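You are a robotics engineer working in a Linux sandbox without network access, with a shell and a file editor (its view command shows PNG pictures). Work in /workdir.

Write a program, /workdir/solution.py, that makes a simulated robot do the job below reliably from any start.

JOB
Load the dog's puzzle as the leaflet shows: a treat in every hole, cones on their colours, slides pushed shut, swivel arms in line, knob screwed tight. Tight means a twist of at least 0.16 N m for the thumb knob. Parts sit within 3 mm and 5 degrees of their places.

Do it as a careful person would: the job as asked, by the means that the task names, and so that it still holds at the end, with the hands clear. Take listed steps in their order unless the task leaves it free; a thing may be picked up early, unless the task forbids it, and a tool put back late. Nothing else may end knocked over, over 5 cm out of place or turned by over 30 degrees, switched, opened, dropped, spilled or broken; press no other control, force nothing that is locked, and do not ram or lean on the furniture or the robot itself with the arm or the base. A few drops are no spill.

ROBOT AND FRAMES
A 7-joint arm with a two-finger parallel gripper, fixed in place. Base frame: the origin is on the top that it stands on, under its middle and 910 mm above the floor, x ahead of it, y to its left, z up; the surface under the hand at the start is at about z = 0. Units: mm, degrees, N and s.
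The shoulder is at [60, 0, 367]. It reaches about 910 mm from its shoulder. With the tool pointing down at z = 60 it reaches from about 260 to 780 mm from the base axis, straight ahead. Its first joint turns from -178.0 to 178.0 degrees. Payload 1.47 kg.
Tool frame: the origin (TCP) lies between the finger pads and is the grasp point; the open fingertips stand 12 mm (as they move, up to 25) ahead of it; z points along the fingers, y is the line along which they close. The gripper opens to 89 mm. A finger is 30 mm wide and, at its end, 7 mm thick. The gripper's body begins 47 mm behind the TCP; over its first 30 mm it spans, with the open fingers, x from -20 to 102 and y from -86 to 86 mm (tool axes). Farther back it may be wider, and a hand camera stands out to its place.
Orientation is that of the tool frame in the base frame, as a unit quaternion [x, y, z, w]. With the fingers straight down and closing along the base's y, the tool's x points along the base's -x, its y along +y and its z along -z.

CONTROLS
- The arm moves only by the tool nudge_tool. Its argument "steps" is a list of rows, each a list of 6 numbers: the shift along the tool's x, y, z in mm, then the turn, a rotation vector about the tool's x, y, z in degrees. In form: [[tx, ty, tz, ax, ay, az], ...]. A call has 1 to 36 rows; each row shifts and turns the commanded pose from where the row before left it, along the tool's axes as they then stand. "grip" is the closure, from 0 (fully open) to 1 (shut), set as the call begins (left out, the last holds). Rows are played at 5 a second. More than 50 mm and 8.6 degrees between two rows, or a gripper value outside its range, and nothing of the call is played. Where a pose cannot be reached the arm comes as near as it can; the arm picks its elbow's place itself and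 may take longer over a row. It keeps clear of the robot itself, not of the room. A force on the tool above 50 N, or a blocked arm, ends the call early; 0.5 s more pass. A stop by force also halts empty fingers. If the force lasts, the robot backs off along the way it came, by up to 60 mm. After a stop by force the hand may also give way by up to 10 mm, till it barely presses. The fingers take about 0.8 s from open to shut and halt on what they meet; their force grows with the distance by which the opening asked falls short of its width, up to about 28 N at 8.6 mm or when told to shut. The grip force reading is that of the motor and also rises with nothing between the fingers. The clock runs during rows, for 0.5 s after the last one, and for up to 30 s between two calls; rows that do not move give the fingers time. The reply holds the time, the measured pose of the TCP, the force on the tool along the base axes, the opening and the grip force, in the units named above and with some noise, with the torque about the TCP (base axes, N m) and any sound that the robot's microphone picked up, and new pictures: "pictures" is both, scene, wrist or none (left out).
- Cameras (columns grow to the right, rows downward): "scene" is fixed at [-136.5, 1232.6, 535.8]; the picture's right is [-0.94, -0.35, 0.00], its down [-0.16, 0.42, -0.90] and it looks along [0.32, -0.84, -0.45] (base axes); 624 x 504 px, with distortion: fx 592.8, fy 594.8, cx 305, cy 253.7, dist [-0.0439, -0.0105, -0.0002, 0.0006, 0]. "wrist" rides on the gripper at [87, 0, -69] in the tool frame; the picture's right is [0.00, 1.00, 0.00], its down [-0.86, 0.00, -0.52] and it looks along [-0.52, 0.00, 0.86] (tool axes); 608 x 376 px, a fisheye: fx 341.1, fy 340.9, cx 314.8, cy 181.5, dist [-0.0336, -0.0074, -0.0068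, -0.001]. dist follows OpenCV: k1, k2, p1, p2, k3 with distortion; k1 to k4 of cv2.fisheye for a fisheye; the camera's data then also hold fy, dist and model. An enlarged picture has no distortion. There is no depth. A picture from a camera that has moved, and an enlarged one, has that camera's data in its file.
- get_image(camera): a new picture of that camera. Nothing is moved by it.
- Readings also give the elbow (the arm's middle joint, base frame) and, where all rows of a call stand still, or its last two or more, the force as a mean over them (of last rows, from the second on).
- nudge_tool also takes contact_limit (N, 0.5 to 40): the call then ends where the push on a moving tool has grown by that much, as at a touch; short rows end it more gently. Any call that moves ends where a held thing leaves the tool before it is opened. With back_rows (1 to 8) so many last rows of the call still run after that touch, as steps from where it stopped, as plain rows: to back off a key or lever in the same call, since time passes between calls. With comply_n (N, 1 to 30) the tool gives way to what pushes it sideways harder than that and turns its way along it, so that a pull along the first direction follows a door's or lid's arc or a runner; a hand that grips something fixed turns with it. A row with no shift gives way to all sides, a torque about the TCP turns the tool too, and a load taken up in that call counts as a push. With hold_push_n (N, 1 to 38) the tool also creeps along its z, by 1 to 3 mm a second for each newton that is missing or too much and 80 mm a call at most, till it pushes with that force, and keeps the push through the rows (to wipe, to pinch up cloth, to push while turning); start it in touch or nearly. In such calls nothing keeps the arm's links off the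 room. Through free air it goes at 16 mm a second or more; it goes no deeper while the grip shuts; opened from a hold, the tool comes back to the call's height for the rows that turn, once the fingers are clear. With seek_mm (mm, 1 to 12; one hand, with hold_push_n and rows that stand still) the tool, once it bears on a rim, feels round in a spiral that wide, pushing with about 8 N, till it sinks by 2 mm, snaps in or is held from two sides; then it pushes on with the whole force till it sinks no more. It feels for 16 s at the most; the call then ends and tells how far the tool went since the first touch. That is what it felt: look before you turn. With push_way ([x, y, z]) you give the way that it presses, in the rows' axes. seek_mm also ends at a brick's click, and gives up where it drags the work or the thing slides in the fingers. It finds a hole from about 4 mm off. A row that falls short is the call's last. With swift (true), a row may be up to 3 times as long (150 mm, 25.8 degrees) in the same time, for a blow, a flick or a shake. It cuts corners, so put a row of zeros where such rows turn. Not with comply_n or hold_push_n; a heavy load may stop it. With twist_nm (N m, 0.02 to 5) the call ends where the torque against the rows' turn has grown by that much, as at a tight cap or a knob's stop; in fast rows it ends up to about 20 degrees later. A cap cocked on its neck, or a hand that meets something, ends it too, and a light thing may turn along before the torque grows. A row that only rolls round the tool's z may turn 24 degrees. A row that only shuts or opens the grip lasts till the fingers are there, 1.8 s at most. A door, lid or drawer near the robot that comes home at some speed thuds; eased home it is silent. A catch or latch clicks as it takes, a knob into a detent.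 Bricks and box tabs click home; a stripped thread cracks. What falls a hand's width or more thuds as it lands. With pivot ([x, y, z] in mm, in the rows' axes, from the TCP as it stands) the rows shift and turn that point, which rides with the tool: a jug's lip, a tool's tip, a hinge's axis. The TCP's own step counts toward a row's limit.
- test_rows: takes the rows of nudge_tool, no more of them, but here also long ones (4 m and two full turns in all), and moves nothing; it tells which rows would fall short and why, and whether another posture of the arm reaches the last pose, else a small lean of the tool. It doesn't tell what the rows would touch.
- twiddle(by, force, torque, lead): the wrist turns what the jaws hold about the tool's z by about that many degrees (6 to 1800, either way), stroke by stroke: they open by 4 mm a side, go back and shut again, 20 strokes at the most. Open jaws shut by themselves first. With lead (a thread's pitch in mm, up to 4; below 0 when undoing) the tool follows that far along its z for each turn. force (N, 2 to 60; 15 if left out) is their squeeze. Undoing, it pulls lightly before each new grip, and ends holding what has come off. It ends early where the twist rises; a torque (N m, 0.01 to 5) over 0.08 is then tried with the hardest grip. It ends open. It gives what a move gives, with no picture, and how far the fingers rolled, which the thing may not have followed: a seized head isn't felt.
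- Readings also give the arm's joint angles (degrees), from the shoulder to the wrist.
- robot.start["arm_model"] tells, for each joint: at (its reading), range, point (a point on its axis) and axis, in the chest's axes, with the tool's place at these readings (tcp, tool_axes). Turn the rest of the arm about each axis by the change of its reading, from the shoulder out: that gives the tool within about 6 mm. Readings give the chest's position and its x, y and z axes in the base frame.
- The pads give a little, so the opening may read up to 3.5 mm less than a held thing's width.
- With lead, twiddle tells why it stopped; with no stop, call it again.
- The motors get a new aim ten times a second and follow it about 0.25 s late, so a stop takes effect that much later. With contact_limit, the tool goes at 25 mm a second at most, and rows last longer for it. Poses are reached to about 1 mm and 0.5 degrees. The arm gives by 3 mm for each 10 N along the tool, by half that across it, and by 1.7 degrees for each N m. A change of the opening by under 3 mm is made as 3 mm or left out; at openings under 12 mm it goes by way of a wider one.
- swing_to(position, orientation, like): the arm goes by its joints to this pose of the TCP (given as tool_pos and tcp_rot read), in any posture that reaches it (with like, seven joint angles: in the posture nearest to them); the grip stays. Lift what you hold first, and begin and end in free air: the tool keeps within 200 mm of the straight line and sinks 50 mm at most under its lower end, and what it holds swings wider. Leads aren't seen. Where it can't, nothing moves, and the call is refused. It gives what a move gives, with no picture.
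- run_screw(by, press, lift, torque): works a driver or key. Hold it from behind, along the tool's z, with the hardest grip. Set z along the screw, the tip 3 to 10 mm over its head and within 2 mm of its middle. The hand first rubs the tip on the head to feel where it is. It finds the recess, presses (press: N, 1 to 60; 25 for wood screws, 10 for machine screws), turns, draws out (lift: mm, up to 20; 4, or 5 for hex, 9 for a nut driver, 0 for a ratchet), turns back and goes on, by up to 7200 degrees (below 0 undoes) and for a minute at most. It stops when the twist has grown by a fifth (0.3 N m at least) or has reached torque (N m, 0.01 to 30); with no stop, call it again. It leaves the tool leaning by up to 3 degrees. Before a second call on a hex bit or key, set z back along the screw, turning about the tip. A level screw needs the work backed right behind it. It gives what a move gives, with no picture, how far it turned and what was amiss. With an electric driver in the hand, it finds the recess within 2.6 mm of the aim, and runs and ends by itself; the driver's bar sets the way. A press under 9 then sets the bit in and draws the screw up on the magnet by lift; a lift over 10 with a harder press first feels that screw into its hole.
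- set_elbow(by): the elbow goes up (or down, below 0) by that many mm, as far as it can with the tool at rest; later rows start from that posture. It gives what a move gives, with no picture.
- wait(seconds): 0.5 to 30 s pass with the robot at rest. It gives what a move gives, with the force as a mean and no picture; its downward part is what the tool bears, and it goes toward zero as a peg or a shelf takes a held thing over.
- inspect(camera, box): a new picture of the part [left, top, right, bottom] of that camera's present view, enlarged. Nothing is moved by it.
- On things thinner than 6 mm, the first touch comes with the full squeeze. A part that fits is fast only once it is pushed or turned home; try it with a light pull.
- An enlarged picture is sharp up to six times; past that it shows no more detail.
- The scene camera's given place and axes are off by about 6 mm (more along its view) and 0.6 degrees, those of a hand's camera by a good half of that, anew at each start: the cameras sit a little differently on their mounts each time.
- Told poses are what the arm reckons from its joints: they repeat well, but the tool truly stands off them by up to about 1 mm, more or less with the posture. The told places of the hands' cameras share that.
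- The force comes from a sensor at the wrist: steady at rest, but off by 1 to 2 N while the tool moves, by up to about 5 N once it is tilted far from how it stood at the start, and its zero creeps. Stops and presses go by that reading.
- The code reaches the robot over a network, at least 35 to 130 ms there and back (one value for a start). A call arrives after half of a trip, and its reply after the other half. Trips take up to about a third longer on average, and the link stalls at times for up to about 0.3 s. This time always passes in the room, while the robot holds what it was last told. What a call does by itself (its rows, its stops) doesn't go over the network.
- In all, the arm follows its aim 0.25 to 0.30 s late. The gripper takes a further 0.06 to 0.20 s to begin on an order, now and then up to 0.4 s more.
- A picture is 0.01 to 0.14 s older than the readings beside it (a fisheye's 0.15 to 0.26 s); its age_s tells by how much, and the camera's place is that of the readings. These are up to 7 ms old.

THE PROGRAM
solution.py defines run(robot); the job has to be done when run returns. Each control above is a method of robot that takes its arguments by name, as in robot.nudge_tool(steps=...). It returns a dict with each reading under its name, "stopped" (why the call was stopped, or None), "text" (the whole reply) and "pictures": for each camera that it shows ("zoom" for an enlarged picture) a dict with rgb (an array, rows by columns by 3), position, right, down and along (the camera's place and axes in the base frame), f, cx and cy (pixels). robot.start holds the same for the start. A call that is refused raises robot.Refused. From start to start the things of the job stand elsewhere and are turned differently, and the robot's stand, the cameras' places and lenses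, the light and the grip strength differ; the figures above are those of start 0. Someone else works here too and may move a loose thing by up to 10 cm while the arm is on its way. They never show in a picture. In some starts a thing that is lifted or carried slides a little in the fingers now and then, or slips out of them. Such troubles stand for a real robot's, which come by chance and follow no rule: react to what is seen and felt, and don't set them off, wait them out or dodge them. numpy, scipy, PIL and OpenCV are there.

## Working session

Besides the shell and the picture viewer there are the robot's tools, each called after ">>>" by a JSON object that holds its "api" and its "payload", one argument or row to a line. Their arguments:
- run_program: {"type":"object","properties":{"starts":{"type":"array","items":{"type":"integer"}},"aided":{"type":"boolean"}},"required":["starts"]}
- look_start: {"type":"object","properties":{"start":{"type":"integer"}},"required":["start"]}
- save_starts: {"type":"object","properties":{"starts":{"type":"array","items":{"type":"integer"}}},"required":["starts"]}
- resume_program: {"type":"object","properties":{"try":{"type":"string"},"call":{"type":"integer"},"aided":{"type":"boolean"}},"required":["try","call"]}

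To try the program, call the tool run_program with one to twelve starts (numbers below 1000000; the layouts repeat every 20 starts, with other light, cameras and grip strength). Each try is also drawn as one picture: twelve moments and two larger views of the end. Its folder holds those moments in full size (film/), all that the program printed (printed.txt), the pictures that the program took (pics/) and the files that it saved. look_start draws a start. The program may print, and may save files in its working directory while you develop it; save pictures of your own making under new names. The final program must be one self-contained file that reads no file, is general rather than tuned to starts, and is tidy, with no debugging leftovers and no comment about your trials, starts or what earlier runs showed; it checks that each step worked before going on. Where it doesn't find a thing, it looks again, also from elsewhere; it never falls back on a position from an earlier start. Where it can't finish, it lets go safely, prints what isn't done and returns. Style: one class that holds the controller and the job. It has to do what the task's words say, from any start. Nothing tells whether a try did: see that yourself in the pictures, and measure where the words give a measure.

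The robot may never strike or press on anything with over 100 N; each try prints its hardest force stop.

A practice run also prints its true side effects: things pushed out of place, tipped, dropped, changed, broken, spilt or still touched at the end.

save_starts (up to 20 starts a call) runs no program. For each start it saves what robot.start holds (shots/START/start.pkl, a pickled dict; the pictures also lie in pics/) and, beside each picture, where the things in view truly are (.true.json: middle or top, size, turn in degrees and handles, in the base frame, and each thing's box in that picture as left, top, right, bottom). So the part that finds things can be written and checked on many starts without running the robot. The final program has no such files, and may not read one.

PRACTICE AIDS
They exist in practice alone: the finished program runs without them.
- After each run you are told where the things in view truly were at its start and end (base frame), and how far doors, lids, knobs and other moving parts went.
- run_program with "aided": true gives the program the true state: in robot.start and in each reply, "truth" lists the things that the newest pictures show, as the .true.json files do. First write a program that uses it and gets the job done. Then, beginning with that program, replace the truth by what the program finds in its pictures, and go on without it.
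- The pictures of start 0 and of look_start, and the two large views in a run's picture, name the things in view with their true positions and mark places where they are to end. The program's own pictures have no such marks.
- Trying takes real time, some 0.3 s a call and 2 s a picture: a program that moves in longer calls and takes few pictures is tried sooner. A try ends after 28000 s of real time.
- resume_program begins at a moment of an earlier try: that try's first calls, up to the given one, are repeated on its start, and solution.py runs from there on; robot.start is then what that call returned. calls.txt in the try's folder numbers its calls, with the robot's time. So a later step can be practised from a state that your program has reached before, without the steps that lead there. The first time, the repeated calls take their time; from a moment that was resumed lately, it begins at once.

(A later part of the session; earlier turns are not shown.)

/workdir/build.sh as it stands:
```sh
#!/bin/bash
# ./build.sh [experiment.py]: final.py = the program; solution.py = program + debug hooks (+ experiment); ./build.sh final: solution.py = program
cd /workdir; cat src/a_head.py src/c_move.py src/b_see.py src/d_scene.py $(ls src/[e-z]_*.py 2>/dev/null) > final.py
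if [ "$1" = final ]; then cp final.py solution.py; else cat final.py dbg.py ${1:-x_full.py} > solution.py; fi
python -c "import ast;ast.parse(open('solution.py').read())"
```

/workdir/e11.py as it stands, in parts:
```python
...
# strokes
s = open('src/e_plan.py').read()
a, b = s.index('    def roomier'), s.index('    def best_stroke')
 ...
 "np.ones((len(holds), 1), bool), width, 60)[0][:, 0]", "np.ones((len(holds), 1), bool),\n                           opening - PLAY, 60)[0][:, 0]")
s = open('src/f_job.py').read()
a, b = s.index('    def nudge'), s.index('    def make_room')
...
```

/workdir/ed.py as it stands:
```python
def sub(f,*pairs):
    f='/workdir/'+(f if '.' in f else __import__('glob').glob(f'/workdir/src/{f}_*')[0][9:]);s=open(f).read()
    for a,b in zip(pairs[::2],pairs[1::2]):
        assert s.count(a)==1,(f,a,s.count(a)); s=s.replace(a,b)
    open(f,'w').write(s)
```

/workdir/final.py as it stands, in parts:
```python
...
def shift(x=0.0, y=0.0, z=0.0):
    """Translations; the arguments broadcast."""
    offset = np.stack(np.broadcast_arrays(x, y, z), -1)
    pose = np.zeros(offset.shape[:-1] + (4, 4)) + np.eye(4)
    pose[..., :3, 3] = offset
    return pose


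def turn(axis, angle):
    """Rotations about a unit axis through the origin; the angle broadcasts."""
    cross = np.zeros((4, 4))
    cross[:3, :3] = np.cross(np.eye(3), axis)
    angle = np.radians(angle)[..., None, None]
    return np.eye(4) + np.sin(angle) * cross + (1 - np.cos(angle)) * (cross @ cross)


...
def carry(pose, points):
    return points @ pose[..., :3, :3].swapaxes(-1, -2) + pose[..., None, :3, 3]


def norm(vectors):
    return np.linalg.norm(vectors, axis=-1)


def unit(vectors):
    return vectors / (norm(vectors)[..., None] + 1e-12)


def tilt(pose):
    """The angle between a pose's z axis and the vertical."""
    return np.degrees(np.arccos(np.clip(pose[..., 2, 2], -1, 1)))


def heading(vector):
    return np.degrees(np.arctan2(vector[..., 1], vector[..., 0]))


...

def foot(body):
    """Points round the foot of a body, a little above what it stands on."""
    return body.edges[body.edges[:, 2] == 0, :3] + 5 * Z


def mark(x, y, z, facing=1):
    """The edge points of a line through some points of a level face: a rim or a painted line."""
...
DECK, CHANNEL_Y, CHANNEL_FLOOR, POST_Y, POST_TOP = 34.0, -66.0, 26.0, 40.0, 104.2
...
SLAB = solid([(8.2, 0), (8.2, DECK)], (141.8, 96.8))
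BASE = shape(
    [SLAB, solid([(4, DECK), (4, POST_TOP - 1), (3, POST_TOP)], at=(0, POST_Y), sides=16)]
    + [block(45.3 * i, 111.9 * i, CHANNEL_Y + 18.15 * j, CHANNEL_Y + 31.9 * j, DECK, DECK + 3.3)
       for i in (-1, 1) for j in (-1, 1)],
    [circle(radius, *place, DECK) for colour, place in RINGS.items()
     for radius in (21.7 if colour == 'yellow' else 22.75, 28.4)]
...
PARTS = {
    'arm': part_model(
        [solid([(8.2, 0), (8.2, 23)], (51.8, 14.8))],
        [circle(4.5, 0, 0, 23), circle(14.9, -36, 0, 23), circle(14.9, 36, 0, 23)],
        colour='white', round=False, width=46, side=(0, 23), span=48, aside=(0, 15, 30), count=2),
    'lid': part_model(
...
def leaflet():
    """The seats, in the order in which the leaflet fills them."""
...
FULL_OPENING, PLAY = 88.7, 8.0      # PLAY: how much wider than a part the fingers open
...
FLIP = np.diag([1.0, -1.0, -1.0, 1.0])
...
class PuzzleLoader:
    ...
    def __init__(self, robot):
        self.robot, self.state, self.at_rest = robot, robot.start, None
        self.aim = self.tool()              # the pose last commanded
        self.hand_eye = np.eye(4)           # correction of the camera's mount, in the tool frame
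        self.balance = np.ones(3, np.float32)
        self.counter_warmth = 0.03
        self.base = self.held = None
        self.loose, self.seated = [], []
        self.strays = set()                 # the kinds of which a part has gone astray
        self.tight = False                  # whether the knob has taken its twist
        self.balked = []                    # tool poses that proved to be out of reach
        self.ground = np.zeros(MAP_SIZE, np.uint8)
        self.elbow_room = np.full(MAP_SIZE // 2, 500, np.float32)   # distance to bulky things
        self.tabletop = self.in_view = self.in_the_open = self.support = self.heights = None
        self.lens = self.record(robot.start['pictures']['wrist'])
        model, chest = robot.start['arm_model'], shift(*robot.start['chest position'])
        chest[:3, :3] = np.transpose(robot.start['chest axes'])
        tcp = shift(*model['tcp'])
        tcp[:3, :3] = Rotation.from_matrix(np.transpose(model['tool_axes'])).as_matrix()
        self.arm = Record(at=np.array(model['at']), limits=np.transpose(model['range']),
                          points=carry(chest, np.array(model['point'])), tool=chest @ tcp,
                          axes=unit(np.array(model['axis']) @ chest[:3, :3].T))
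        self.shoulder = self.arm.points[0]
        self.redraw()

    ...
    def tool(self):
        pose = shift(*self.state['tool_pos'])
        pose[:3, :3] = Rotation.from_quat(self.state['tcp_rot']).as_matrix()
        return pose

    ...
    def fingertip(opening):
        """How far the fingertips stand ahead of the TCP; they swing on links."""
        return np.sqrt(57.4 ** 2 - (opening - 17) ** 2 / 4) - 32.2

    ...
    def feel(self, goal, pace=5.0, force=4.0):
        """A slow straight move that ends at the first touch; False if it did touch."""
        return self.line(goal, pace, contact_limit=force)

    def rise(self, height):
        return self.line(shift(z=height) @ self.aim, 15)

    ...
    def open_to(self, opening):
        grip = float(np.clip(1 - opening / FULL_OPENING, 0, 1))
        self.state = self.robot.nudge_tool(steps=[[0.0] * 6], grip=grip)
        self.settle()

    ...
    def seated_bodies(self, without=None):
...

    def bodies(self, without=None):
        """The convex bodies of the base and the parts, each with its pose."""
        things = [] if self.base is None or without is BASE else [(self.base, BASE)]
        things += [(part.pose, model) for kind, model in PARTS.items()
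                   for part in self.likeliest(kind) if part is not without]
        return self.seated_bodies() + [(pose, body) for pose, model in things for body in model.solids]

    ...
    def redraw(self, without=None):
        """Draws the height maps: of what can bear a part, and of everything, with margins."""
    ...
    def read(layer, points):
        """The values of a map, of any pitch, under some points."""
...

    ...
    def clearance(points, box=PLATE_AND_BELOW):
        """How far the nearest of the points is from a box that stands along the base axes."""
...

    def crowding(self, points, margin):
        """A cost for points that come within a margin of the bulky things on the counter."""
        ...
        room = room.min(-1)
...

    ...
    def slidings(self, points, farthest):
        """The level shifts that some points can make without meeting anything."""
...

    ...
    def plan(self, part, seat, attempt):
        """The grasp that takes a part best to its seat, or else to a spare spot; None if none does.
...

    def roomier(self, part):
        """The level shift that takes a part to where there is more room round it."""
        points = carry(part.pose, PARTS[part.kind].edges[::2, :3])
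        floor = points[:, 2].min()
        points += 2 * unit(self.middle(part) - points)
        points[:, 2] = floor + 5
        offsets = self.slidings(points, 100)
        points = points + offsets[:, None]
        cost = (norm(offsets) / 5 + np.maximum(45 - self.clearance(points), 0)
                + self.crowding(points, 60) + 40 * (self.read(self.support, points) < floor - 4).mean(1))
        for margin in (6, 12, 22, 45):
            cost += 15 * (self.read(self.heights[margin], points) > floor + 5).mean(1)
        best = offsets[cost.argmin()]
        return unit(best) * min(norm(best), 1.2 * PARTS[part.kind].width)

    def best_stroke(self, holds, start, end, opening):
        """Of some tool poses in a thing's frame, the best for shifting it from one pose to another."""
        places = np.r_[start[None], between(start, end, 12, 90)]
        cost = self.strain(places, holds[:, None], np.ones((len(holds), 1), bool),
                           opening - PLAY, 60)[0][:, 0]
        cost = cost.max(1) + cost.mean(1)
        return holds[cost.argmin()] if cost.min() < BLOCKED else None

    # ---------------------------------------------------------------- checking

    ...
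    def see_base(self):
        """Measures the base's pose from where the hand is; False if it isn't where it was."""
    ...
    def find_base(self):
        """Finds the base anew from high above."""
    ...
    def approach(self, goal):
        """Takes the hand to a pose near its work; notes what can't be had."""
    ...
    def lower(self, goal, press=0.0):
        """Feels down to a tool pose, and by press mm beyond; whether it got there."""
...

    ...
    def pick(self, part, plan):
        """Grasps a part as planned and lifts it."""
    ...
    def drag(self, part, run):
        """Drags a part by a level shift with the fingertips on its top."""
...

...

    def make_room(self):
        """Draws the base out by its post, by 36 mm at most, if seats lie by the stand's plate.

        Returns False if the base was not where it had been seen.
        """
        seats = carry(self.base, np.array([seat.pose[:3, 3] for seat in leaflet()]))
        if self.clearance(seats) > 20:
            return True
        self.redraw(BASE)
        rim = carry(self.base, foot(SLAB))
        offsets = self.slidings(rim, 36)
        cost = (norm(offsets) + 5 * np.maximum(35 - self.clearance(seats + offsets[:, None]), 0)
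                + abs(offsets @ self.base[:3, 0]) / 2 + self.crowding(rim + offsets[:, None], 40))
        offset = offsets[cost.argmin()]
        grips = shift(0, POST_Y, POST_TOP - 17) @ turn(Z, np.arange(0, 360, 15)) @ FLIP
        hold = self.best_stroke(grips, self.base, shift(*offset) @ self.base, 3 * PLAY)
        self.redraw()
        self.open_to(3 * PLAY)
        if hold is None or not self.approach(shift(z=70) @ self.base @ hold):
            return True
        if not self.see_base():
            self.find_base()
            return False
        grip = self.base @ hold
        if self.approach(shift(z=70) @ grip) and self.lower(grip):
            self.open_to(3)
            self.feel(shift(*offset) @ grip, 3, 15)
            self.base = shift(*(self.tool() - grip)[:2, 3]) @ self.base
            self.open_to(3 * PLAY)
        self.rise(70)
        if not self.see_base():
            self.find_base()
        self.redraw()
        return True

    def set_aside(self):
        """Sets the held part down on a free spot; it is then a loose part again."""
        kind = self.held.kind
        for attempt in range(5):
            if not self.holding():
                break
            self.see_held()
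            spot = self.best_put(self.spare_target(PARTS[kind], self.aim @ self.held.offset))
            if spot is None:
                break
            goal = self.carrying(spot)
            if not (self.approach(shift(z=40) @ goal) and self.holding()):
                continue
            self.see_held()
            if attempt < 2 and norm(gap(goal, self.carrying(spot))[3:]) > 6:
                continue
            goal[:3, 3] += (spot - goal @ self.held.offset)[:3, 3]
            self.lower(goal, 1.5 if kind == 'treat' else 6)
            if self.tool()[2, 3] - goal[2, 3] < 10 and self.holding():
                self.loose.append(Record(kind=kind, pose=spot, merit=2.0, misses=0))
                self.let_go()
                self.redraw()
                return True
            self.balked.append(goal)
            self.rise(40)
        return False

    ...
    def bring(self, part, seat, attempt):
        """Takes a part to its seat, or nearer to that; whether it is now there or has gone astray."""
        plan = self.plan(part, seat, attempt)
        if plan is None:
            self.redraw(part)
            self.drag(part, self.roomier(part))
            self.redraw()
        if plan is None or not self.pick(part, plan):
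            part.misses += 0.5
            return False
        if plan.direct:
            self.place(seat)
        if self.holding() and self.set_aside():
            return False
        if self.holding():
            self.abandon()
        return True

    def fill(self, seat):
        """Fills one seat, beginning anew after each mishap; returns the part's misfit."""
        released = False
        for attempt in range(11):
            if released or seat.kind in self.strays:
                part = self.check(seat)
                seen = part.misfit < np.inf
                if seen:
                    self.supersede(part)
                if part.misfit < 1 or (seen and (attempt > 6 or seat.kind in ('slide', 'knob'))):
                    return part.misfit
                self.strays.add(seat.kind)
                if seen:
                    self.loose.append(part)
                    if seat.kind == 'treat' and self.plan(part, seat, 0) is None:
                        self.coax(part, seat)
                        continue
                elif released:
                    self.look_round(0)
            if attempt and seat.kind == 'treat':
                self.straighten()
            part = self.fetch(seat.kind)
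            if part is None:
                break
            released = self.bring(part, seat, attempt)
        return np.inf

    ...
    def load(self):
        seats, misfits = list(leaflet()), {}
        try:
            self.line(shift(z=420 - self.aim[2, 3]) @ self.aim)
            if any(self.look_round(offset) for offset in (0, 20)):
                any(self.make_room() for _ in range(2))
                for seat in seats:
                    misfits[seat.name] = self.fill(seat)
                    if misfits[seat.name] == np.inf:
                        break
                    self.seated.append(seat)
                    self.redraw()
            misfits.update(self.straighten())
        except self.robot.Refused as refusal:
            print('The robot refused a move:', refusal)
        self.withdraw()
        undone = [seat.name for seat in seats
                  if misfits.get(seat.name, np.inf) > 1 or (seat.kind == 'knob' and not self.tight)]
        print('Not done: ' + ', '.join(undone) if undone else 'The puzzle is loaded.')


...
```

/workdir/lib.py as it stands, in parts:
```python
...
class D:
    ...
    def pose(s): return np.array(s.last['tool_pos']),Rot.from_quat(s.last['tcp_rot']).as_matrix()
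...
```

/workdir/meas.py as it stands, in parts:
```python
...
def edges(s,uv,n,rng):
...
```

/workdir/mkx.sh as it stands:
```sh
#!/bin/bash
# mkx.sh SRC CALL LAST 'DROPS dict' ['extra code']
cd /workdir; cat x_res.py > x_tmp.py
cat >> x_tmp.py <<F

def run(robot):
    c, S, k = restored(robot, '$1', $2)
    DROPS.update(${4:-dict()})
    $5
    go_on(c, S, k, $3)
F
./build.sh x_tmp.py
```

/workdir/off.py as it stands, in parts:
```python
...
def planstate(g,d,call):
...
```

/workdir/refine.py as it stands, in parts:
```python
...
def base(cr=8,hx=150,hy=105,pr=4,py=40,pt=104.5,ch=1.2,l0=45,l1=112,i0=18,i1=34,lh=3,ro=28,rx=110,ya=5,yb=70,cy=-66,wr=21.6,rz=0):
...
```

```bash
cd /workdir && cat > e18.py <<'EOF'
from ed import sub
import re
s=open('src/f_job.py').read()
a=s.index('    def make_room(self):');b=s.index('    def set_aside(self):')
s=s[:a]+'''    def make_room(self):
        """Draws the base out a little, while its post is bare, if open seats lie by the stand's plate."""
        seats = np.array([seat.pose[:3, 3] for seat in islice(leaflet(), len(self.seated), None)])
        bare = not any(seat.rim == POST_TOP for seat in self.seated)
        while bare and self.leeway >= 6 and self.clearance(carry(self.base, seats)) < 20:
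            self.redraw(BASE)
            rim = carry(self.base, SLAB.edges[SLAB.edges[:, 2] == 0, :3] + 5 * Z)
            offsets = self.slidings(rim, self.leeway)
            room = self.clearance(carry(self.base, seats) + offsets[:, None])
            cost = (norm(offsets) + 5 * np.maximum(35 - room, 0) + abs(offsets @ self.base[:3, 0]) / 2
                    + self.crowding(rim + offsets[:, None], 40))
            self.leeway -= max(self.draw_base(offsets[cost.argmin()]), 3)
            if not self.see_base():
                self.find_base()
            self.redraw()

    def draw_base(self, offset):
        """Shifts the base by its post; returns how far it went."""
        grips = shift(0, POST_Y, POST_TOP - 17) @ turn(Z, np.arange(0, 360, 15)) @ FLIP
        hold = self.best_stroke(grips, self.base, shift(*offset) @ self.base, 3 * PLAY)
        self.redraw()
        if hold is None or norm(offset) < 1:
            return 0
        self.open_to(3 * PLAY)
        if not (self.approach(shift(z=70) @ self.base @ hold) and self.see_base()):
            return 0
        grip, went = self.base @ hold, np.zeros(2)
        if self.approach(shift(z=70) @ grip) and self.lower(grip):
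            self.open_to(0)
            self.feel(shift(*offset) @ grip, 2, 30)
            self.open_to(3 * PLAY)
            went = (self.tool() - grip)[:2, 3]
            self.base = shift(*went) @ self.base
        self.rise(70)
        return norm(went)

'''+s[b:]
open('src/f_job.py','w').write(s)
sub('f', '''                any(self.make_room() for _ in range(2))
''', '', '''            if attempt and seat.kind == 'treat':
''', '''            self.make_room()
            if attempt and seat.kind == 'treat':
''', '''        if plan is None:
            self.redraw(part)
            self.drag(part, self.roomier(part))
            self.redraw()
        if plan is None or not self.pick(part, plan):
            part.misses += 0.5
            return False
''', '''        if plan is None or not self.pick(part, plan):
            part.misses += 0.5
            if plan is None or (plan.cost > 80 and part.misses > 0.5):
                self.drag(part, self.roomier(part))
            return False
''')
sub('a', '''def foot(body):
    """Points round the foot of a body, a little above what it stands on."""
    return body.edges[body.edges[:, 2] == 0, :3] + 5 * Z


''', '')
sub('c', '''        self.balked = []  ''', '''        self.leeway = 38.0                  # how far the base may yet be shifted
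        self.balked = []  ''',
'''        things = [] if self.base is None or without is BASE else [(self.base, BASE)]
''', '''        puzzle = self.base is not None and without is not BASE
        things = [(self.base, BASE)] * puzzle
''', '''        return self.seated_bodies() + [(pose, body) for pose, model in things for body in model.solids]''',
'''        return (self.seated_bodies() * puzzle
                + [(pose, body) for pose, model in things for body in model.solids])''')
s=open('src/e_plan.py').read()
a=s.index('    def roomier(self, part):');b=s.index('    def best_stroke(self')
s=s[:a]+'''    def roomier(self, part):
        """The level shift that takes a part to where the hand has more room round it."""
        model, middle = PARTS[part.kind], self.middle(part)
        self.redraw(part)
        points = carry(part.pose, model.edges[::2, :3])
        floor = points[:, 2].min()
        points += 2 * unit(middle - points)
        points[:, 2] = floor + 5
        offsets = self.slidings(points, 100)
        points = points + offsets[:, None]
        cost = (norm(offsets) / 5 + np.maximum(60 - self.clearance(points), 0)
                + 40 * (self.read(self.support, points) < floor - 4).mean(1))
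        for margin in (6, 12, 22, 45):
            cost += 15 * (self.read(self.heights[margin], points) > floor + 5).mean(1)
        yaws = np.arange(90, 450, 180 if model.span or tilt(part.pose) > 45 else 45)
        grips = (shift(*middle) @ turn(Z, heading(part.pose[:, 1]) + yaws) @ FLIP
                 @ shift(z=2 - self.fingertip(model.width)))
        strain = self.strain(shift(*offsets.T), grips[:, None], np.ones((len(grips), 1), bool),
                             model.width, 1)[0]
        self.redraw()
        best = offsets[(cost + np.minimum(strain.min((0, 1)), 150)).argmin()]
        return unit(best) * min(norm(best), 26) if model.round else best

'''+s[b:]
open('src/e_plan.py','w').write(s)
EOF
python e18.py && ./build.sh && cat > t48.py <<'EOF'
from off import *
exec(open('final.py').read());G=globals()
for d,call in (('037_start43',782),('037_start43',809),('037_start43',849),('035_start37',20),('035_start37',88),('035_start37',156)):
    c,part,seat=planstate(G,'runs/'+d,call)
    for k in range(3):
        t=time.time();o=c.roomier(part);t=time.time()-t;p0=c.middle(part);part.pose=shift(*o)@part.pose;pl=c.plan(part,seat,0)
        print(d,call,p0.round(),o.round(),f'{t:.1f}s',pl and round(pl.cost))
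        if pl and pl.cost<80: break
EOF
python t48.py
```

```text
037_start43 782 [161. -22.  21.] [ 68. -68.   0.] 0.2s 13
037_start43 809 [203. -23.  21.] [8. 0. 0.] 0.1s 45
037_start43 849 [207. -23.  22.] [4. 0. 0.] 0.1s 44
035_start37 20 [322.  24.  43.] [-23.  13.   0.] 0.1s None
035_start37 20 [300.  37.  43.] [25.  7.  0.] 0.1s None
035_start37 20 [325.  44.  43.] [18. 18.  0.] 0.1s None
035_start37 88 [308.  37.  44.] [23. 13.  0.] 0.1s None
035_start37 88 [331.  50.  44.] [26.  0.  0.] 0.1s 228
035_start37 88 [357.  50.  44.] [24.  0.  0.] 0.1s 119
035_start37 156 [301.  43.  44.] [25.  7.  0.] 0.1s None
035_start37 156 [326.  50.  44.] [25.  7.  0.] 0.1s None
035_start37 156 [351.  57.  44.] [17. 17.  0.] 0.1s 114
```

```bash
cd /workdir && ./mkx.sh 037_start43 771 15 && echo ok
```

```text
ok
```

>>> {"api": "resume_program", "payload": {
  "try": "037_start43",
  "call": 771
}}

```text
start 43: the program ran to its end; ended at 1271 s after 114 calls; force stops 0; side effects: none; picture: runs/039_start43/film.png
truly, at the start (base frame, mm): dog puzzle base middle [220.0, 235.0, 52.0], turned -90.0 degrees; dog treat middle [124.0, 651.0, 18.0], turned 93.0 degrees; dog treat middle [33.0, 531.0, 8.0], turned -110.0 degrees; dog treat middle [228.0, 448.0, 8.0], turned -18.0 degrees; dog treat middle [134.0, 596.0, 18.0], turned 1.0 degrees; dog treat middle [338.0, 517.0, 8.0], turned -22.0 degrees; dog treat middle [427.0, 645.0, 8.0], turned 28.0 degrees; dog treat middle [365.0, 699.0, 18.0], turned 136.0 degrees; dog treat middle [-14.0, 647.0, 8.0], turned -115.0 degrees; dog treat middle [132.0, 723.0, 18.0], turned 87.0 degrees; dog treat middle [398.0, 357.0, 8.0], turned -80.0 degrees; red cone middle [116.0, 451.0, 25.0],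 turned -95.0 degrees; yellow cone middle [330.0, 449.0, 25.0], turned 27.0 degrees; green cone middle [13.0, 398.0, 25.0], turned 115.0 degrees; blue cone middle [282.0, 672.0, 35.0], turned 111.0 degrees; slide cover middle [407.0, 25.0, 14.0], turned 79.0 degrees
truly, at the end (base frame, mm): dog puzzle base middle [234.0, 231.0, 52.0], turned -90.0 degrees; dog treat middle [365.0, 699.0, 18.0], turned 136.0 degrees; dog treat middle [132.0, 723.0, 18.0], turned 87.0 degrees; red cone middle [240.0, 341.0, 49.0], turned -146.0 degrees; yellow cone middle [305.0, 341.0, 49.0], turned 29.0 degrees; green cone middle [304.0, 120.0, 49.0], turned 115.0 degrees; blue cone middle [239.0, 121.0, 49.0], turned 170.0 degrees; slide cover middle [169.0, 151.0, 40.0], turned 90.0 degrees; slide cover middle [168.0, 313.0, 40.0], turned -90.0 degrees; swivel arm middle [274.0, 230.0, 69.0], turned -90.0 degrees; swivel arm middle [275.0, 230.0, 46.0], turned 89.0 degrees; swivel cover middle [357.0, -60.0, 16.0], turned 175.0 degrees; thumb knob middle [250.0, -9.0, 22.0], turned -55.0 degrees; dog puzzle leaflet middle [593.0, 351.0, 133.0], turned -79.0 degrees
upper swivel arm 0.35 1264;
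```

```bash
cd /workdir && ./build.sh
```

```text
(no output)
```

>>> {"api": "run_program", "payload": {
  "starts": [68,63,52,54,50,55]
}}

```text
start 68: the program ran to its end; ended at 1326 s after 833 calls; force stops 0; side effects: none; picture: runs/040_start68/film.png
truly, at the start (base frame, mm): dog puzzle base middle [236.0, -116.0, 52.0], turned -136.0 degrees; dog treat middle [537.0, 405.0, 8.0], turned -24.0 degrees; dog treat middle [463.0, 287.0, 8.0], turned 164.0 degrees; dog treat middle [499.0, 223.0, 18.0], turned 161.0 degrees; dog treat middle [373.0, 46.0, 8.0], turned 149.0 degrees; dog treat middle [440.0, -27.0, 8.0], turned -122.0 degrees; dog treat middle [152.0, 97.0, 8.0], turned 22.0 degrees; dog treat middle [296.0, 120.0, 8.0], turned 102.0 degrees; dog treat middle [656.0, 107.0, 18.0], turned 90.0 degrees; dog treat middle [644.0, 265.0, 8.0], turned -97.0 degrees; dog treat middle [421.0, 74.0, 8.0], turned 99.0 degrees; red cone middle [730.0, 27.0, 25.0], turned 46.0 degrees; yellow cone middle [303.0, 231.0, 25.0], turned 55.0 degrees; green cone middle [500.0, -77.0, 25.0], turned 43.0 degrees; blue cone middle [694.0, 151.0, 35.0], turned -80.0 degrees; slide cover middle [-31.0, -410.0, 24.0], turned -175.0 degrees
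truly, at the end (base frame, mm): dog puzzle base middle [258.0, -140.0, 52.0], turned -137.0 degrees; dog treat middle [342.0, -67.0, 27.0], turned -28.0 degrees; dog treat middle [463.0, 287.0, 8.0], turned 164.0 degrees; dog treat middle [152.0, 97.0, 8.0], turned 22.0 degrees; dog treat middle [655.0, 107.0, 18.0], turned 89.0 degrees; dog treat middle [421.0, 74.0, 8.0], turned 99.0 degrees; red cone middle [1016.0, -35.0, 21.0], turned 99.0 degrees; yellow cone middle [386.0, -115.0, 49.0], turned 55.0 degrees; green cone middle [226.0, -267.0, 49.0], turned 42.0 degrees; blue cone middle [182.0, -219.0, 49.0], turned -84.0 degrees; slide cover middle [154.0, -148.0, 40.0], turned -137.0 degrees; slide cover middle [272.0, -37.0, 40.0], turned -137.0 degrees; swivel arm middle [144.0, -351.0, 22.0], turned -34.0 degrees; swivel arm middle [27.0, -321.0, 22.0], turned -127.0 degrees; swivel cover middle [27.0, -460.0, 16.0], turned 56.0 degrees; thumb knob middle [117.0, -570.0, 12.0], turned -166.0 degrees
Not done: red cone, lower swivel arm, left treat in the lower arm, right treat in the lower arm, upper swivel arm, left treat in the upper arm, right treat in the upper arm, lid, knob
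1326.2 s 833 calls 156 cpu {'straight': 182, 'glide': 144, 'swing': 368}

start 63: the program ran to its end; ended at 1629 s after 1055 calls; force stops 0; side effects: none; picture: runs/040_start63/film.png
truly, at the start (base frame, mm): dog puzzle base middle [220.0, 235.0, 52.0], turned -90.0 degrees; dog treat middle [124.0, 651.0, 18.0], turned 93.0 degrees; dog treat middle [33.0, 531.0, 8.0], turned -110.0 degrees; dog treat middle [228.0, 448.0, 8.0], turned -18.0 degrees; dog treat middle [134.0, 596.0, 18.0], turned 1.0 degrees; dog treat middle [338.0, 517.0, 8.0], turned -22.0 degrees; dog treat middle [427.0, 645.0, 8.0], turned 28.0 degrees; dog treat middle [365.0, 699.0, 18.0], turned 136.0 degrees; dog treat middle [-14.0, 647.0, 8.0], turned -115.0 degrees; dog treat middle [132.0, 723.0, 18.0], turned 87.0 degrees; dog treat middle [398.0, 357.0, 8.0], turned -80.0 degrees; red cone middle [117.0, 451.0, 25.0], turned -95.0 degrees; yellow cone middle [331.0, 448.0, 25.0], turned 27.0 degrees; green cone middle [13.0, 398.0, 25.0], turned 115.0 degrees; blue cone middle [282.0, 672.0, 35.0], turned 111.0 degrees; slide cover middle [407.0, 24.0, 14.0], turned 79.0 degrees
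truly, at the end (base frame, mm): dog puzzle base middle [234.0, 232.0, 52.0], turned -91.0 degrees; red cone middle [241.0, 342.0, 49.0], turned -151.0 degrees; yellow cone middle [305.0, 342.0, 49.0], turned 29.0 degrees; green cone middle [303.0, 122.0, 49.0], turned 53.0 degrees; blue cone middle [238.0, 122.0, 49.0], turned 170.0 degrees; slide cover middle [168.0, 313.0, 40.0], turned 89.0 degrees; slide cover middle [168.0, 151.0, 40.0], turned 90.0 degrees; swivel arm middle [274.0, 231.0, 69.0], turned 89.0 degrees; swivel arm middle [274.0, 231.0, 46.0], turned 89.0 degrees; swivel cover middle [274.0, 231.0, 86.0], turned -90.0 degrees; thumb knob middle [274.0, 231.0, 104.0], turned -53.0 degrees; dog puzzle leaflet middle [593.0, 350.0, 133.0], turned -79.0 degrees
The puzzle is loaded.
1628.9 s 1055 calls 144 cpu {'straight': 123, 'glide': 139, 'swing': 328}

start 52: the program ran to its end; ended at 1657 s after 1122 calls; force stops 0; side effects: none; picture: runs/040_start52/film.png
truly, at the start (base frame, mm): dog puzzle base middle [312.0, -42.0, 52.0], turned -140.0 degrees; dog treat middle [266.0, 225.0, 8.0], turned -120.0 degrees; dog treat middle [807.0, 96.0, 8.0], turned -108.0 degrees; dog treat middle [565.0, 397.0, 8.0], turned -63.0 degrees; dog treat middle [616.0, 377.0, 18.0], turned 10.0 degrees; dog treat middle [515.0, -58.0, 8.0], turned 36.0 degrees; dog treat middle [522.0, 263.0, 18.0], turned -42.0 degrees; dog treat middle [441.0, 182.0, 8.0], turned -96.0 degrees; dog treat middle [518.0, 55.0, 8.0], turned -147.0 degrees; dog treat middle [572.0, -16.0, 8.0], turned -122.0 degrees; dog treat middle [547.0, 93.0, 8.0], turned 148.0 degrees; red cone middle [677.0, 190.0, 35.0], turned 2.0 degrees; yellow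 cone middle [492.0, 365.0, 25.0], turned -12.0 degrees; green cone middle [699.0, 343.0, 30.0], turned -58.0 degrees; blue cone middle [620.0, -72.0, 25.0], turned 29.0 degrees; slide cover middle [-42.0, -322.0, 14.0], turned 158.0 degrees
truly, at the end (base frame, mm): dog puzzle base middle [312.0, -42.0, 52.0], turned -140.0 degrees; red cone middle [400.0, 25.0, 49.0], turned -51.0 degrees; yellow cone middle [442.0, -24.0, 49.0], turned -13.0 degrees; green cone middle [274.0, -167.0, 49.0], turned 9.0 degrees; blue cone middle [231.0, -117.0, 49.0], turned -95.0 degrees; slide cover middle [207.0, -44.0, 40.0], turned -140.0 degrees; slide cover middle [332.0, 60.0, 40.0], turned 40.0 degrees; swivel arm middle [339.0, -73.0, 46.0], turned -140.0 degrees; swivel arm middle [338.0, -74.0, 69.0], turned 40.0 degrees; swivel cover middle [338.0, -72.0, 86.0], turned -140.0 degrees; thumb knob middle [338.0, -73.0, 104.0], turned -163.0 degrees; dog puzzle leaflet middle [709.0, -207.0, 133.0], turned -134.0 degrees
The puzzle is loaded.
1657.0 s 1122 calls 159 cpu {'straight': 145, 'glide': 128, 'swing': 407}

start 54: the program ran to its end; ended at 1630 s after 1042 calls; force stops 0; side effects: none; picture: runs/040_start54/film.png
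truly, at the start (base frame, mm): dog puzzle base middle [292.0, 180.0, 52.0], turned -88.0 degrees; dog treat middle [276.0, 609.0, 18.0], turned 129.0 degrees; dog treat middle [280.0, 502.0, 18.0], turned 177.0 degrees; dog treat middle [425.0, 377.0, 8.0], turned -104.0 degrees; dog treat middle [86.0, 564.0, 8.0], turned 150.0 degrees; dog treat middle [387.0, 709.0, 18.0], turned 49.0 degrees; dog treat middle [317.0, 658.0, 18.0], turned 115.0 degrees; dog treat middle [175.0, 384.0, 8.0], turned -139.0 degrees; dog treat middle [511.0, 605.0, 8.0], turned -29.0 degrees; dog treat middle [458.0, 464.0, 8.0], turned -48.0 degrees; dog treat middle [228.0, 665.0, 18.0], turned 76.0 degrees; red cone middle [347.0, 404.0, 25.0], turned 11.0 degrees; yellow cone middle [269.0, 421.0, 25.0], turned 115.0 degrees; green cone middle [-28.0, 390.0, 25.0], turned 136.0 degrees; blue cone middle [458.0, 303.0, 25.0], turned -96.0 degrees; slide cover middle [200.0, -214.0, 24.0], turned -79.0 degrees
truly, at the end (base frame, mm): dog puzzle base middle [292.0, 180.0, 52.0], turned -88.0 degrees; red cone middle [293.0, 291.0, 49.0], turned 15.0 degrees; yellow cone middle [357.0, 293.0, 49.0], turned 124.0 degrees; green cone middle [367.0, 73.0, 49.0], turned 57.0 degrees; blue cone middle [301.0, 70.0, 49.0], turned -96.0 degrees; slide cover middle [222.0, 258.0, 40.0], turned -88.0 degrees; slide cover middle [228.0, 96.0, 40.0], turned -88.0 degrees; swivel arm middle [332.0, 181.0, 46.0], turned -88.0 degrees; swivel arm middle [332.0, 182.0, 69.0], turned -88.0 degrees; swivel cover middle [332.0, 181.0, 86.0], turned -88.0 degrees; thumb knob middle [332.0, 181.0, 104.0], turned 74.0 degrees; dog puzzle leaflet middle [640.0, 329.0, 133.0], turned -83.0 degrees
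The puzzle is loaded.
1629.5 s 1042 calls 139 cpu {'straight': 173, 'glide': 134, 'swing': 378}

start 50: the program ran to its end; ended at 1500 s after 965 calls; force stops 0; side effects: none; picture: runs/040_start50/film.png
truly, at the start (base frame, mm): dog puzzle base middle [254.0, 220.0, 52.0], turned -91.0 degrees; dog treat middle [405.0, 618.0, 18.0], turned -27.0 degrees; dog treat middle [306.0, 428.0, 8.0], turned -172.0 degrees; dog treat middle [51.0, 577.0, 8.0], turned -36.0 degrees; dog treat middle [183.0, 782.0, 8.0], turned 159.0 degrees; dog treat middle [353.0, 461.0, 8.0], turned -151.0 degrees; dog treat middle [440.0, 251.0, 8.0], turned -100.0 degrees; dog treat middle [463.0, 469.0, 8.0], turned -168.0 degrees; dog treat middle [180.0, 698.0, 18.0], turned -54.0 degrees; dog treat middle [67.0, 356.0, 8.0], turned 157.0 degrees; dog treat middle [116.0, 628.0, 8.0], turned 179.0 degrees; red cone middle [427.0, 387.0, 25.0], turned 176.0 degrees; yellow cone middle [342.0, 562.0, 35.0], turned -4.0 degrees; green cone middle [275.0, 589.0, 35.0], turned -139.0 degrees; blue cone middle [463.0, 635.0, 30.0], turned -95.0 degrees; slide cover middle [296.0, -151.0, 24.0], turned 143.0 degrees
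truly, at the end (base frame, mm): dog puzzle base middle [254.0, 219.0, 52.0], turned -91.0 degrees; red cone middle [261.0, 329.0, 49.0], turned 176.0 degrees; yellow cone middle [325.0, 328.0, 49.0], turned -2.0 degrees; green cone middle [323.0, 108.0, 49.0], turned -117.0 degrees; blue cone middle [257.0, 108.0, 49.0], turned -6.0 degrees; slide cover middle [188.0, 300.0, 40.0], turned 90.0 degrees; slide cover middle [186.0, 139.0, 40.0], turned 89.0 degrees; swivel arm middle [293.0, 219.0, 46.0], turned -91.0 degrees; swivel arm middle [294.0, 219.0, 69.0], turned -91.0 degrees; swivel cover middle [294.0, 219.0, 86.0], turned 90.0 degrees; thumb knob middle [294.0, 219.0, 104.0], turned -25.0 degrees; dog puzzle leaflet middle [622.0, 316.0, 133.0], turned -84.0 degrees
The puzzle is loaded.
1500.0 s 965 calls 135 cpu {'straight': 144, 'glide': 145, 'swing': 316}

start 55: the program ran to its end; ended at 1671 s after 1017 calls; force stops 0; side effects: none; picture: runs/040_start55/film.png
truly, at the start (base frame, mm): dog puzzle base middle [264.0, -8.0, 52.0], turned -90.0 degrees; dog treat middle [274.0, 418.0, 18.0], turned -107.0 degrees; dog treat middle [228.0, 562.0, 8.0], turned -89.0 degrees; dog treat middle [332.0, 230.0, 8.0], turned 71.0 degrees; dog treat middle [79.0, 348.0, 8.0], turned 13.0 degrees; dog treat middle [62.0, 449.0, 8.0], turned 150.0 degrees; dog treat middle [330.0, 335.0, 18.0], turned -133.0 degrees; dog treat middle [204.0, 195.0, 8.0], turned -163.0 degrees; dog treat middle [363.0, 182.0, 8.0], turned 161.0 degrees; dog treat middle [448.0, 294.0, 12.0], turned -150.0 degrees; dog treat middle [82.0, 283.0, 8.0], turned -169.0 degrees; red cone middle [78.0, 558.0, 25.0], turned -139.0 degrees; yellow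 cone middle [445.0, 184.0, 25.0], turned -82.0 degrees; green cone middle [167.0, 461.0, 35.0], turned 68.0 degrees; blue cone middle [457.0, 422.0, 30.0], turned 108.0 degrees; slide cover middle [462.0, -294.0, 14.0], turned 8.0 degrees
truly, at the end (base frame, mm): dog puzzle base middle [264.0, -8.0, 52.0], turned -90.0 degrees; red cone middle [269.0, 102.0, 49.0], turned -138.0 degrees; yellow cone middle [334.0, 101.0, 49.0], turned -84.0 degrees; green cone middle [334.0, -118.0, 49.0], turned 5.0 degrees; blue cone middle [269.0, -118.0, 49.0], turned -163.0 degrees; slide cover middle [198.0, -89.0, 40.0], turned 90.0 degrees; slide cover middle [197.0, 72.0, 40.0], turned -90.0 degrees; swivel arm middle [304.0, -8.0, 69.0], turned -90.0 degrees; swivel arm middle [304.0, -9.0, 46.0], turned -90.0 degrees; swivel cover middle [304.0, -8.0, 86.0], turned 90.0 degrees; thumb knob middle [304.0, -8.0, 104.0], turned 146.0 degrees; dog puzzle leaflet middle [640.0, 123.0, 133.0], turned -84.0 degrees; biscuit barrel lid middle [640.0, -300.0, 189.0], turned -120.0 degrees
The puzzle is loaded.
1671.0 s 1017 calls 136 cpu {'straight': 191, 'glide': 181, 'swing': 325}
```

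```bash
cd /workdir; cp -r src src_040; python sum.py 040 170 | grep -v "^  L.*: low-\( low-\)*$" | cut -c1-210; awk '/>fill red cone/{p=1} p{print}' runs/040_start68/log.txt | cut -c1-230 | grep -v "see_base\|measure\|>study\|fit see_held" | head -24
```

```text
== 040_start50 The puzzle is loaded. | 1500.0 s 965 calls 135 cpu {'straight': 144, 'glide': 145, 'swing': 316}
  L107 t red cone #185: pick:v54=.11 pick-
  L583 left t upper arm #783: held:v198=.48 held:v198=.43 held:v198=.37 held:v198=.28 held:v198=.43 held:v198=.36 held:v198=.44 held:v198=.27
== 040_start52 The puzzle is loaded. | 1657.0 s 1122 calls 159 cpu {'straight': 145, 'glide': 128, 'swing': 407}
  L74 t yellow cone #138: pick:v43=.11 pick-
  L150 t left slide #239: SLIP#262 LEG- trav- lineup- held:v69=.21 held:v69=.33 held:v69=.29 held:v69=.27 held:v69=.19 held:v69=.25 held:v69=.31 held:v69=.28 held:v69=.23 held:v69=.31 held:v69=.23
  L235 t right slide #351: seat:v98=.49 seat:v100=.45 seat:v102=.42 MISFITinf
  L279 left slide #405: held:v120=.40
  L566 left t lower arm #766: seat:v193=.64 seat:v195=.46 seat:v197=.49 MISFITinf
  L610 right t lower arm #818: seat:v209=.57 seat:v211=.53 seat:v213=.48 MISFITinf
  L686 left t upper arm #912: seat:v234=.44 seat:v236=.57 seat:v238=.54 MISFITinf
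  L730 right t upper arm #966: seat:v250=.49 seat:v252=.55 seat:v254=.55 MISFITinf
== 040_start54 The puzzle is loaded. | 1629.5 s 1042 calls 139 cpu {'straight': 173, 'glide': 134, 'swing': 378}
  L251 right slide #362: held:v99=.57 held:v99=.50 held:v99=.56 held:v99=.35 held:v99=.63 held:v99=.58 held:v99=.52 held:v99=.51 held:v99=.54 held:v99=.58 held:v99=.50 held:v99=.66 held:v99=.66 h
  L344 green cone #457: lineup-
  L453 lower tarm #583: SLIP#605 held:v151=.25 held:v151=.25 held:v151=.27 held:v151=.29 held:v151=.38 held:v151=.23 held:v151=.21 held:v151=.21 held:v151=.31 held:v151=.24 held:v151=.25 held:v1
  L618 upper tarm #805: seat:v202=.54 seat:v204=.32 seat:v206=.49 MISFITinf
  L758 knob #986: seat:v257=.59
== 040_start55 The puzzle is loaded. | 1671.0 s 1017 calls 136 cpu {'straight': 191, 'glide': 181, 'swing': 325}
  L74 t yellow cone #147: held:v47=.48 held:v47=.55 held:v47=.52 held:v47=.49 held:v47=.27 held:v47=.49 held:v47=.54 held:v47=.52 held:v47=.41 held:v47=.28
  L157 t left slide #237: pick:v64=.00 pick- held:v72=.30 held:v72=.45 held:v72=.30 held:v72=.42 held:v72=.37 held:v72=.25 held:v72=.32 held:v72=.71 held:v72=.63 held:v72=.36 held:v72=.37 held:v72
  L638 right t upper arm #850: held:v204=.70 held:v204=.30 held:v204=.39 held:v204=.65 held:v204=.44 held:v204=.30 held:v204=.52 held:v204=.22 held:v204=.23 held:v204=.60 held:v204=.65 held:v204=.53 he
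== 040_start63 The puzzle is loaded. | 1628.9 s 1055 calls 144 cpu {'straight': 123, 'glide': 139, 'swing': 328}
  L346 green cone #495: lineup-
  L456 lower tarm #623: NOPLAN DRAG
  L565 upper tarm #766: meas:v187=.52 low- low-
  L601 left t upper arm #818: trav- pick-
  L728 knob #971: cost77 held:v239=.39 held:v239=.28 held:v239=.29 held:v239=.26 held:v239=.39 held:v239=.33 held:v239=.28 held:v239=.24 held:v240=.40 held:v240=.33 held:v240=.41 held:v240
== 040_start68 l arm, left treat in the upper arm, right treat in the upper arm, lid, knob | 1326.2 s 833 calls 156 cpu {'straight': 182, 'glide': 144, 'swing': 368}
  L149 t left slide #242: SLIP#268 held:v65=.39 held:v65=.39 held:v65=.34 held:v65=.38 held:v65=.50 held:v65=.38 held:v65=.29 held:v65=.23 held:v65=.39 held:v65=.42 held:v65=.34 held:v65=.33 held:
  L229 t right slide #363: seat:v93=.39 seat:v95=.46 seat:v97=.46 MISFITinf
  L472 red cone #684: THUD#708 LEG- trav- lineup- held:v169=.26 held:v169=.24 held:v169=.21 held:v169=.27 held:v169=.19 held:v169=.31 held:v169=.32 held:v169=.17 held:v169=.31 held:v169=.29 he
>fill red cone @1092.6 #684
  >make_room  @1092.6 #684
  <make_room -> None (0.0)
  <study -> {kind=red pose=<[729.9  26.    0.2] y3.9 t0.0> merit=2.00} (3.8)
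  plan {kind=red pose=<[729.9  26.    0.2] y3.9 t0.0> merit=2.00} red cone 0 -> {cost=2.23 hold=<[ 0.   0.  37.8] y0.0 t0.0> direct=True} (2.5)
  >pick {kind=red pose=<[729.9  26.    0.2] y3.9 t0.0> merit=2.00} {cost=2.23 hold=<[ 0.   0.  37.8] y0.0 t0.0> direct=True} @1112.6 #694
    . #695 nudge_tool g=0.44 [728.9, 26.6, 173.5] F[0.4, -0.4, -0.6] w48.6 0.0N   
    fit pick [v168] 0.99 d[ 0.1  0.3 -0.2 -0.   0.  -0. ]
    lower <[729.9  26.3  37.9] y-11.1 t0.0> -> True (0.0)
    . #703 nudge_tool g=0.57 [729.9, 26.4, 37.3] F[-0.2, -0.4, -0.3] w42.2 18.6N   
  <pick -> True (0.1)
  >place red cone @1134.8 #706
    best_put {cost=arr(24,)} -> <[341.1 -69.1  24.2] y-16.4 t0.1> (0.1)
    >line_up red cone <[341.1 -69.1  24.2] y-16.4 t0.1> @1134.8 #706
      leg straight tight False/1 cost 0 3s -> False <[729.9  26.3 360. ] y-11.1 t0.0>
      travel failed <[341. -69. 160.] y-16.4 t0.1>
    <line_up -> None (0.2)
    see_held  -> False (0.2)
  <place -> None (0.5)
  >check red cone @1149.9 #711
    fit see_seat [v171] 0.50 n31 first 0.23 
    fit see_seat [v173] 0.53 n31 first 0.27 
    fit see_seat [v175] 0.74 n31 first 0.34 
  <check -> {kind=red pose=<[341.1 -69.1  24.2] y-136.4 t0.1> merit=2.00 misfit=inf} (2.6)
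```

```bash
cd /workdir; ls; wc -l src/*.py; cat build.sh
```

```text
build.sh
c1.py
c2.py
cmp.py
dbg.py
e1.py
e10.py
e11.py
e12.py
e13.py
e14.py
e15.py
e16.py
e17.py
e18.py
e2.py
e3.py
e4.py
e5.py
e6.py
e7.py
e8.py
e9.py
ed.py
final.py
g1.py
g2.py
he6.pkl
he6b.pkl
he6c.pkl
kin.py
lib.py
m1.py
m2.py
m3.py
meas.py
mk.sh
mkx.sh
mont.py
off.py
pics
refine.py
runs
seatcol.pkl
shots
show.py
solution.py
src
src_013
src_018
src_019
src_028
src_037
src_040
start0
sum.py
t1.py
t10.py
t11.py
t12.py
t13.py
t14.py
t15.py
t16.py
t17.py
t18.py
t19.py
t2.py
t20.py
t21.py
t22.py
t23.py
t24.py
t25.py
t26.py
t27.py
t28.py
t29.py
t3.py
t30.py
t31.py
t32.py
t33.py
t34.py
t35.py
t36.py
t37.py
t38.py
t39.py
t4.py
t40.py
t41.py
t42.py
t43.py
t44.py
t45.py
t46.py
t47.py
t48.py
t5.py
t6.py
t7.py
t8.py
t9.py
truth.pkl
vis.py
x_full.py
x_res.py
x_seek.py
x_study.py
x_survey.py
x_t.py
x_tmp.py
   259 src/a_head.py
   335 src/b_see.py
   333 src/c_move.py
   284 src/d_scene.py
   225 src/e_plan.py
   514 src/f_job.py
  1950 total
#!/bin/bash
# ./build.sh [experiment.py]: final.py = the program; solution.py = program + debug hooks (+ experiment); ./build.sh final: solution.py = program
cd /workdir; cat src/a_head.py src/c_move.py src/b_see.py src/d_scene.py $(ls src/[e-z]_*.py 2>/dev/null) > final.py
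if [ "$1" = final ]; then cp final.py solution.py; else cat final.py dbg.py ${1:-x_full.py} > solution.py; fi
python -c "import ast;ast.parse(open('solution.py').read())"
```

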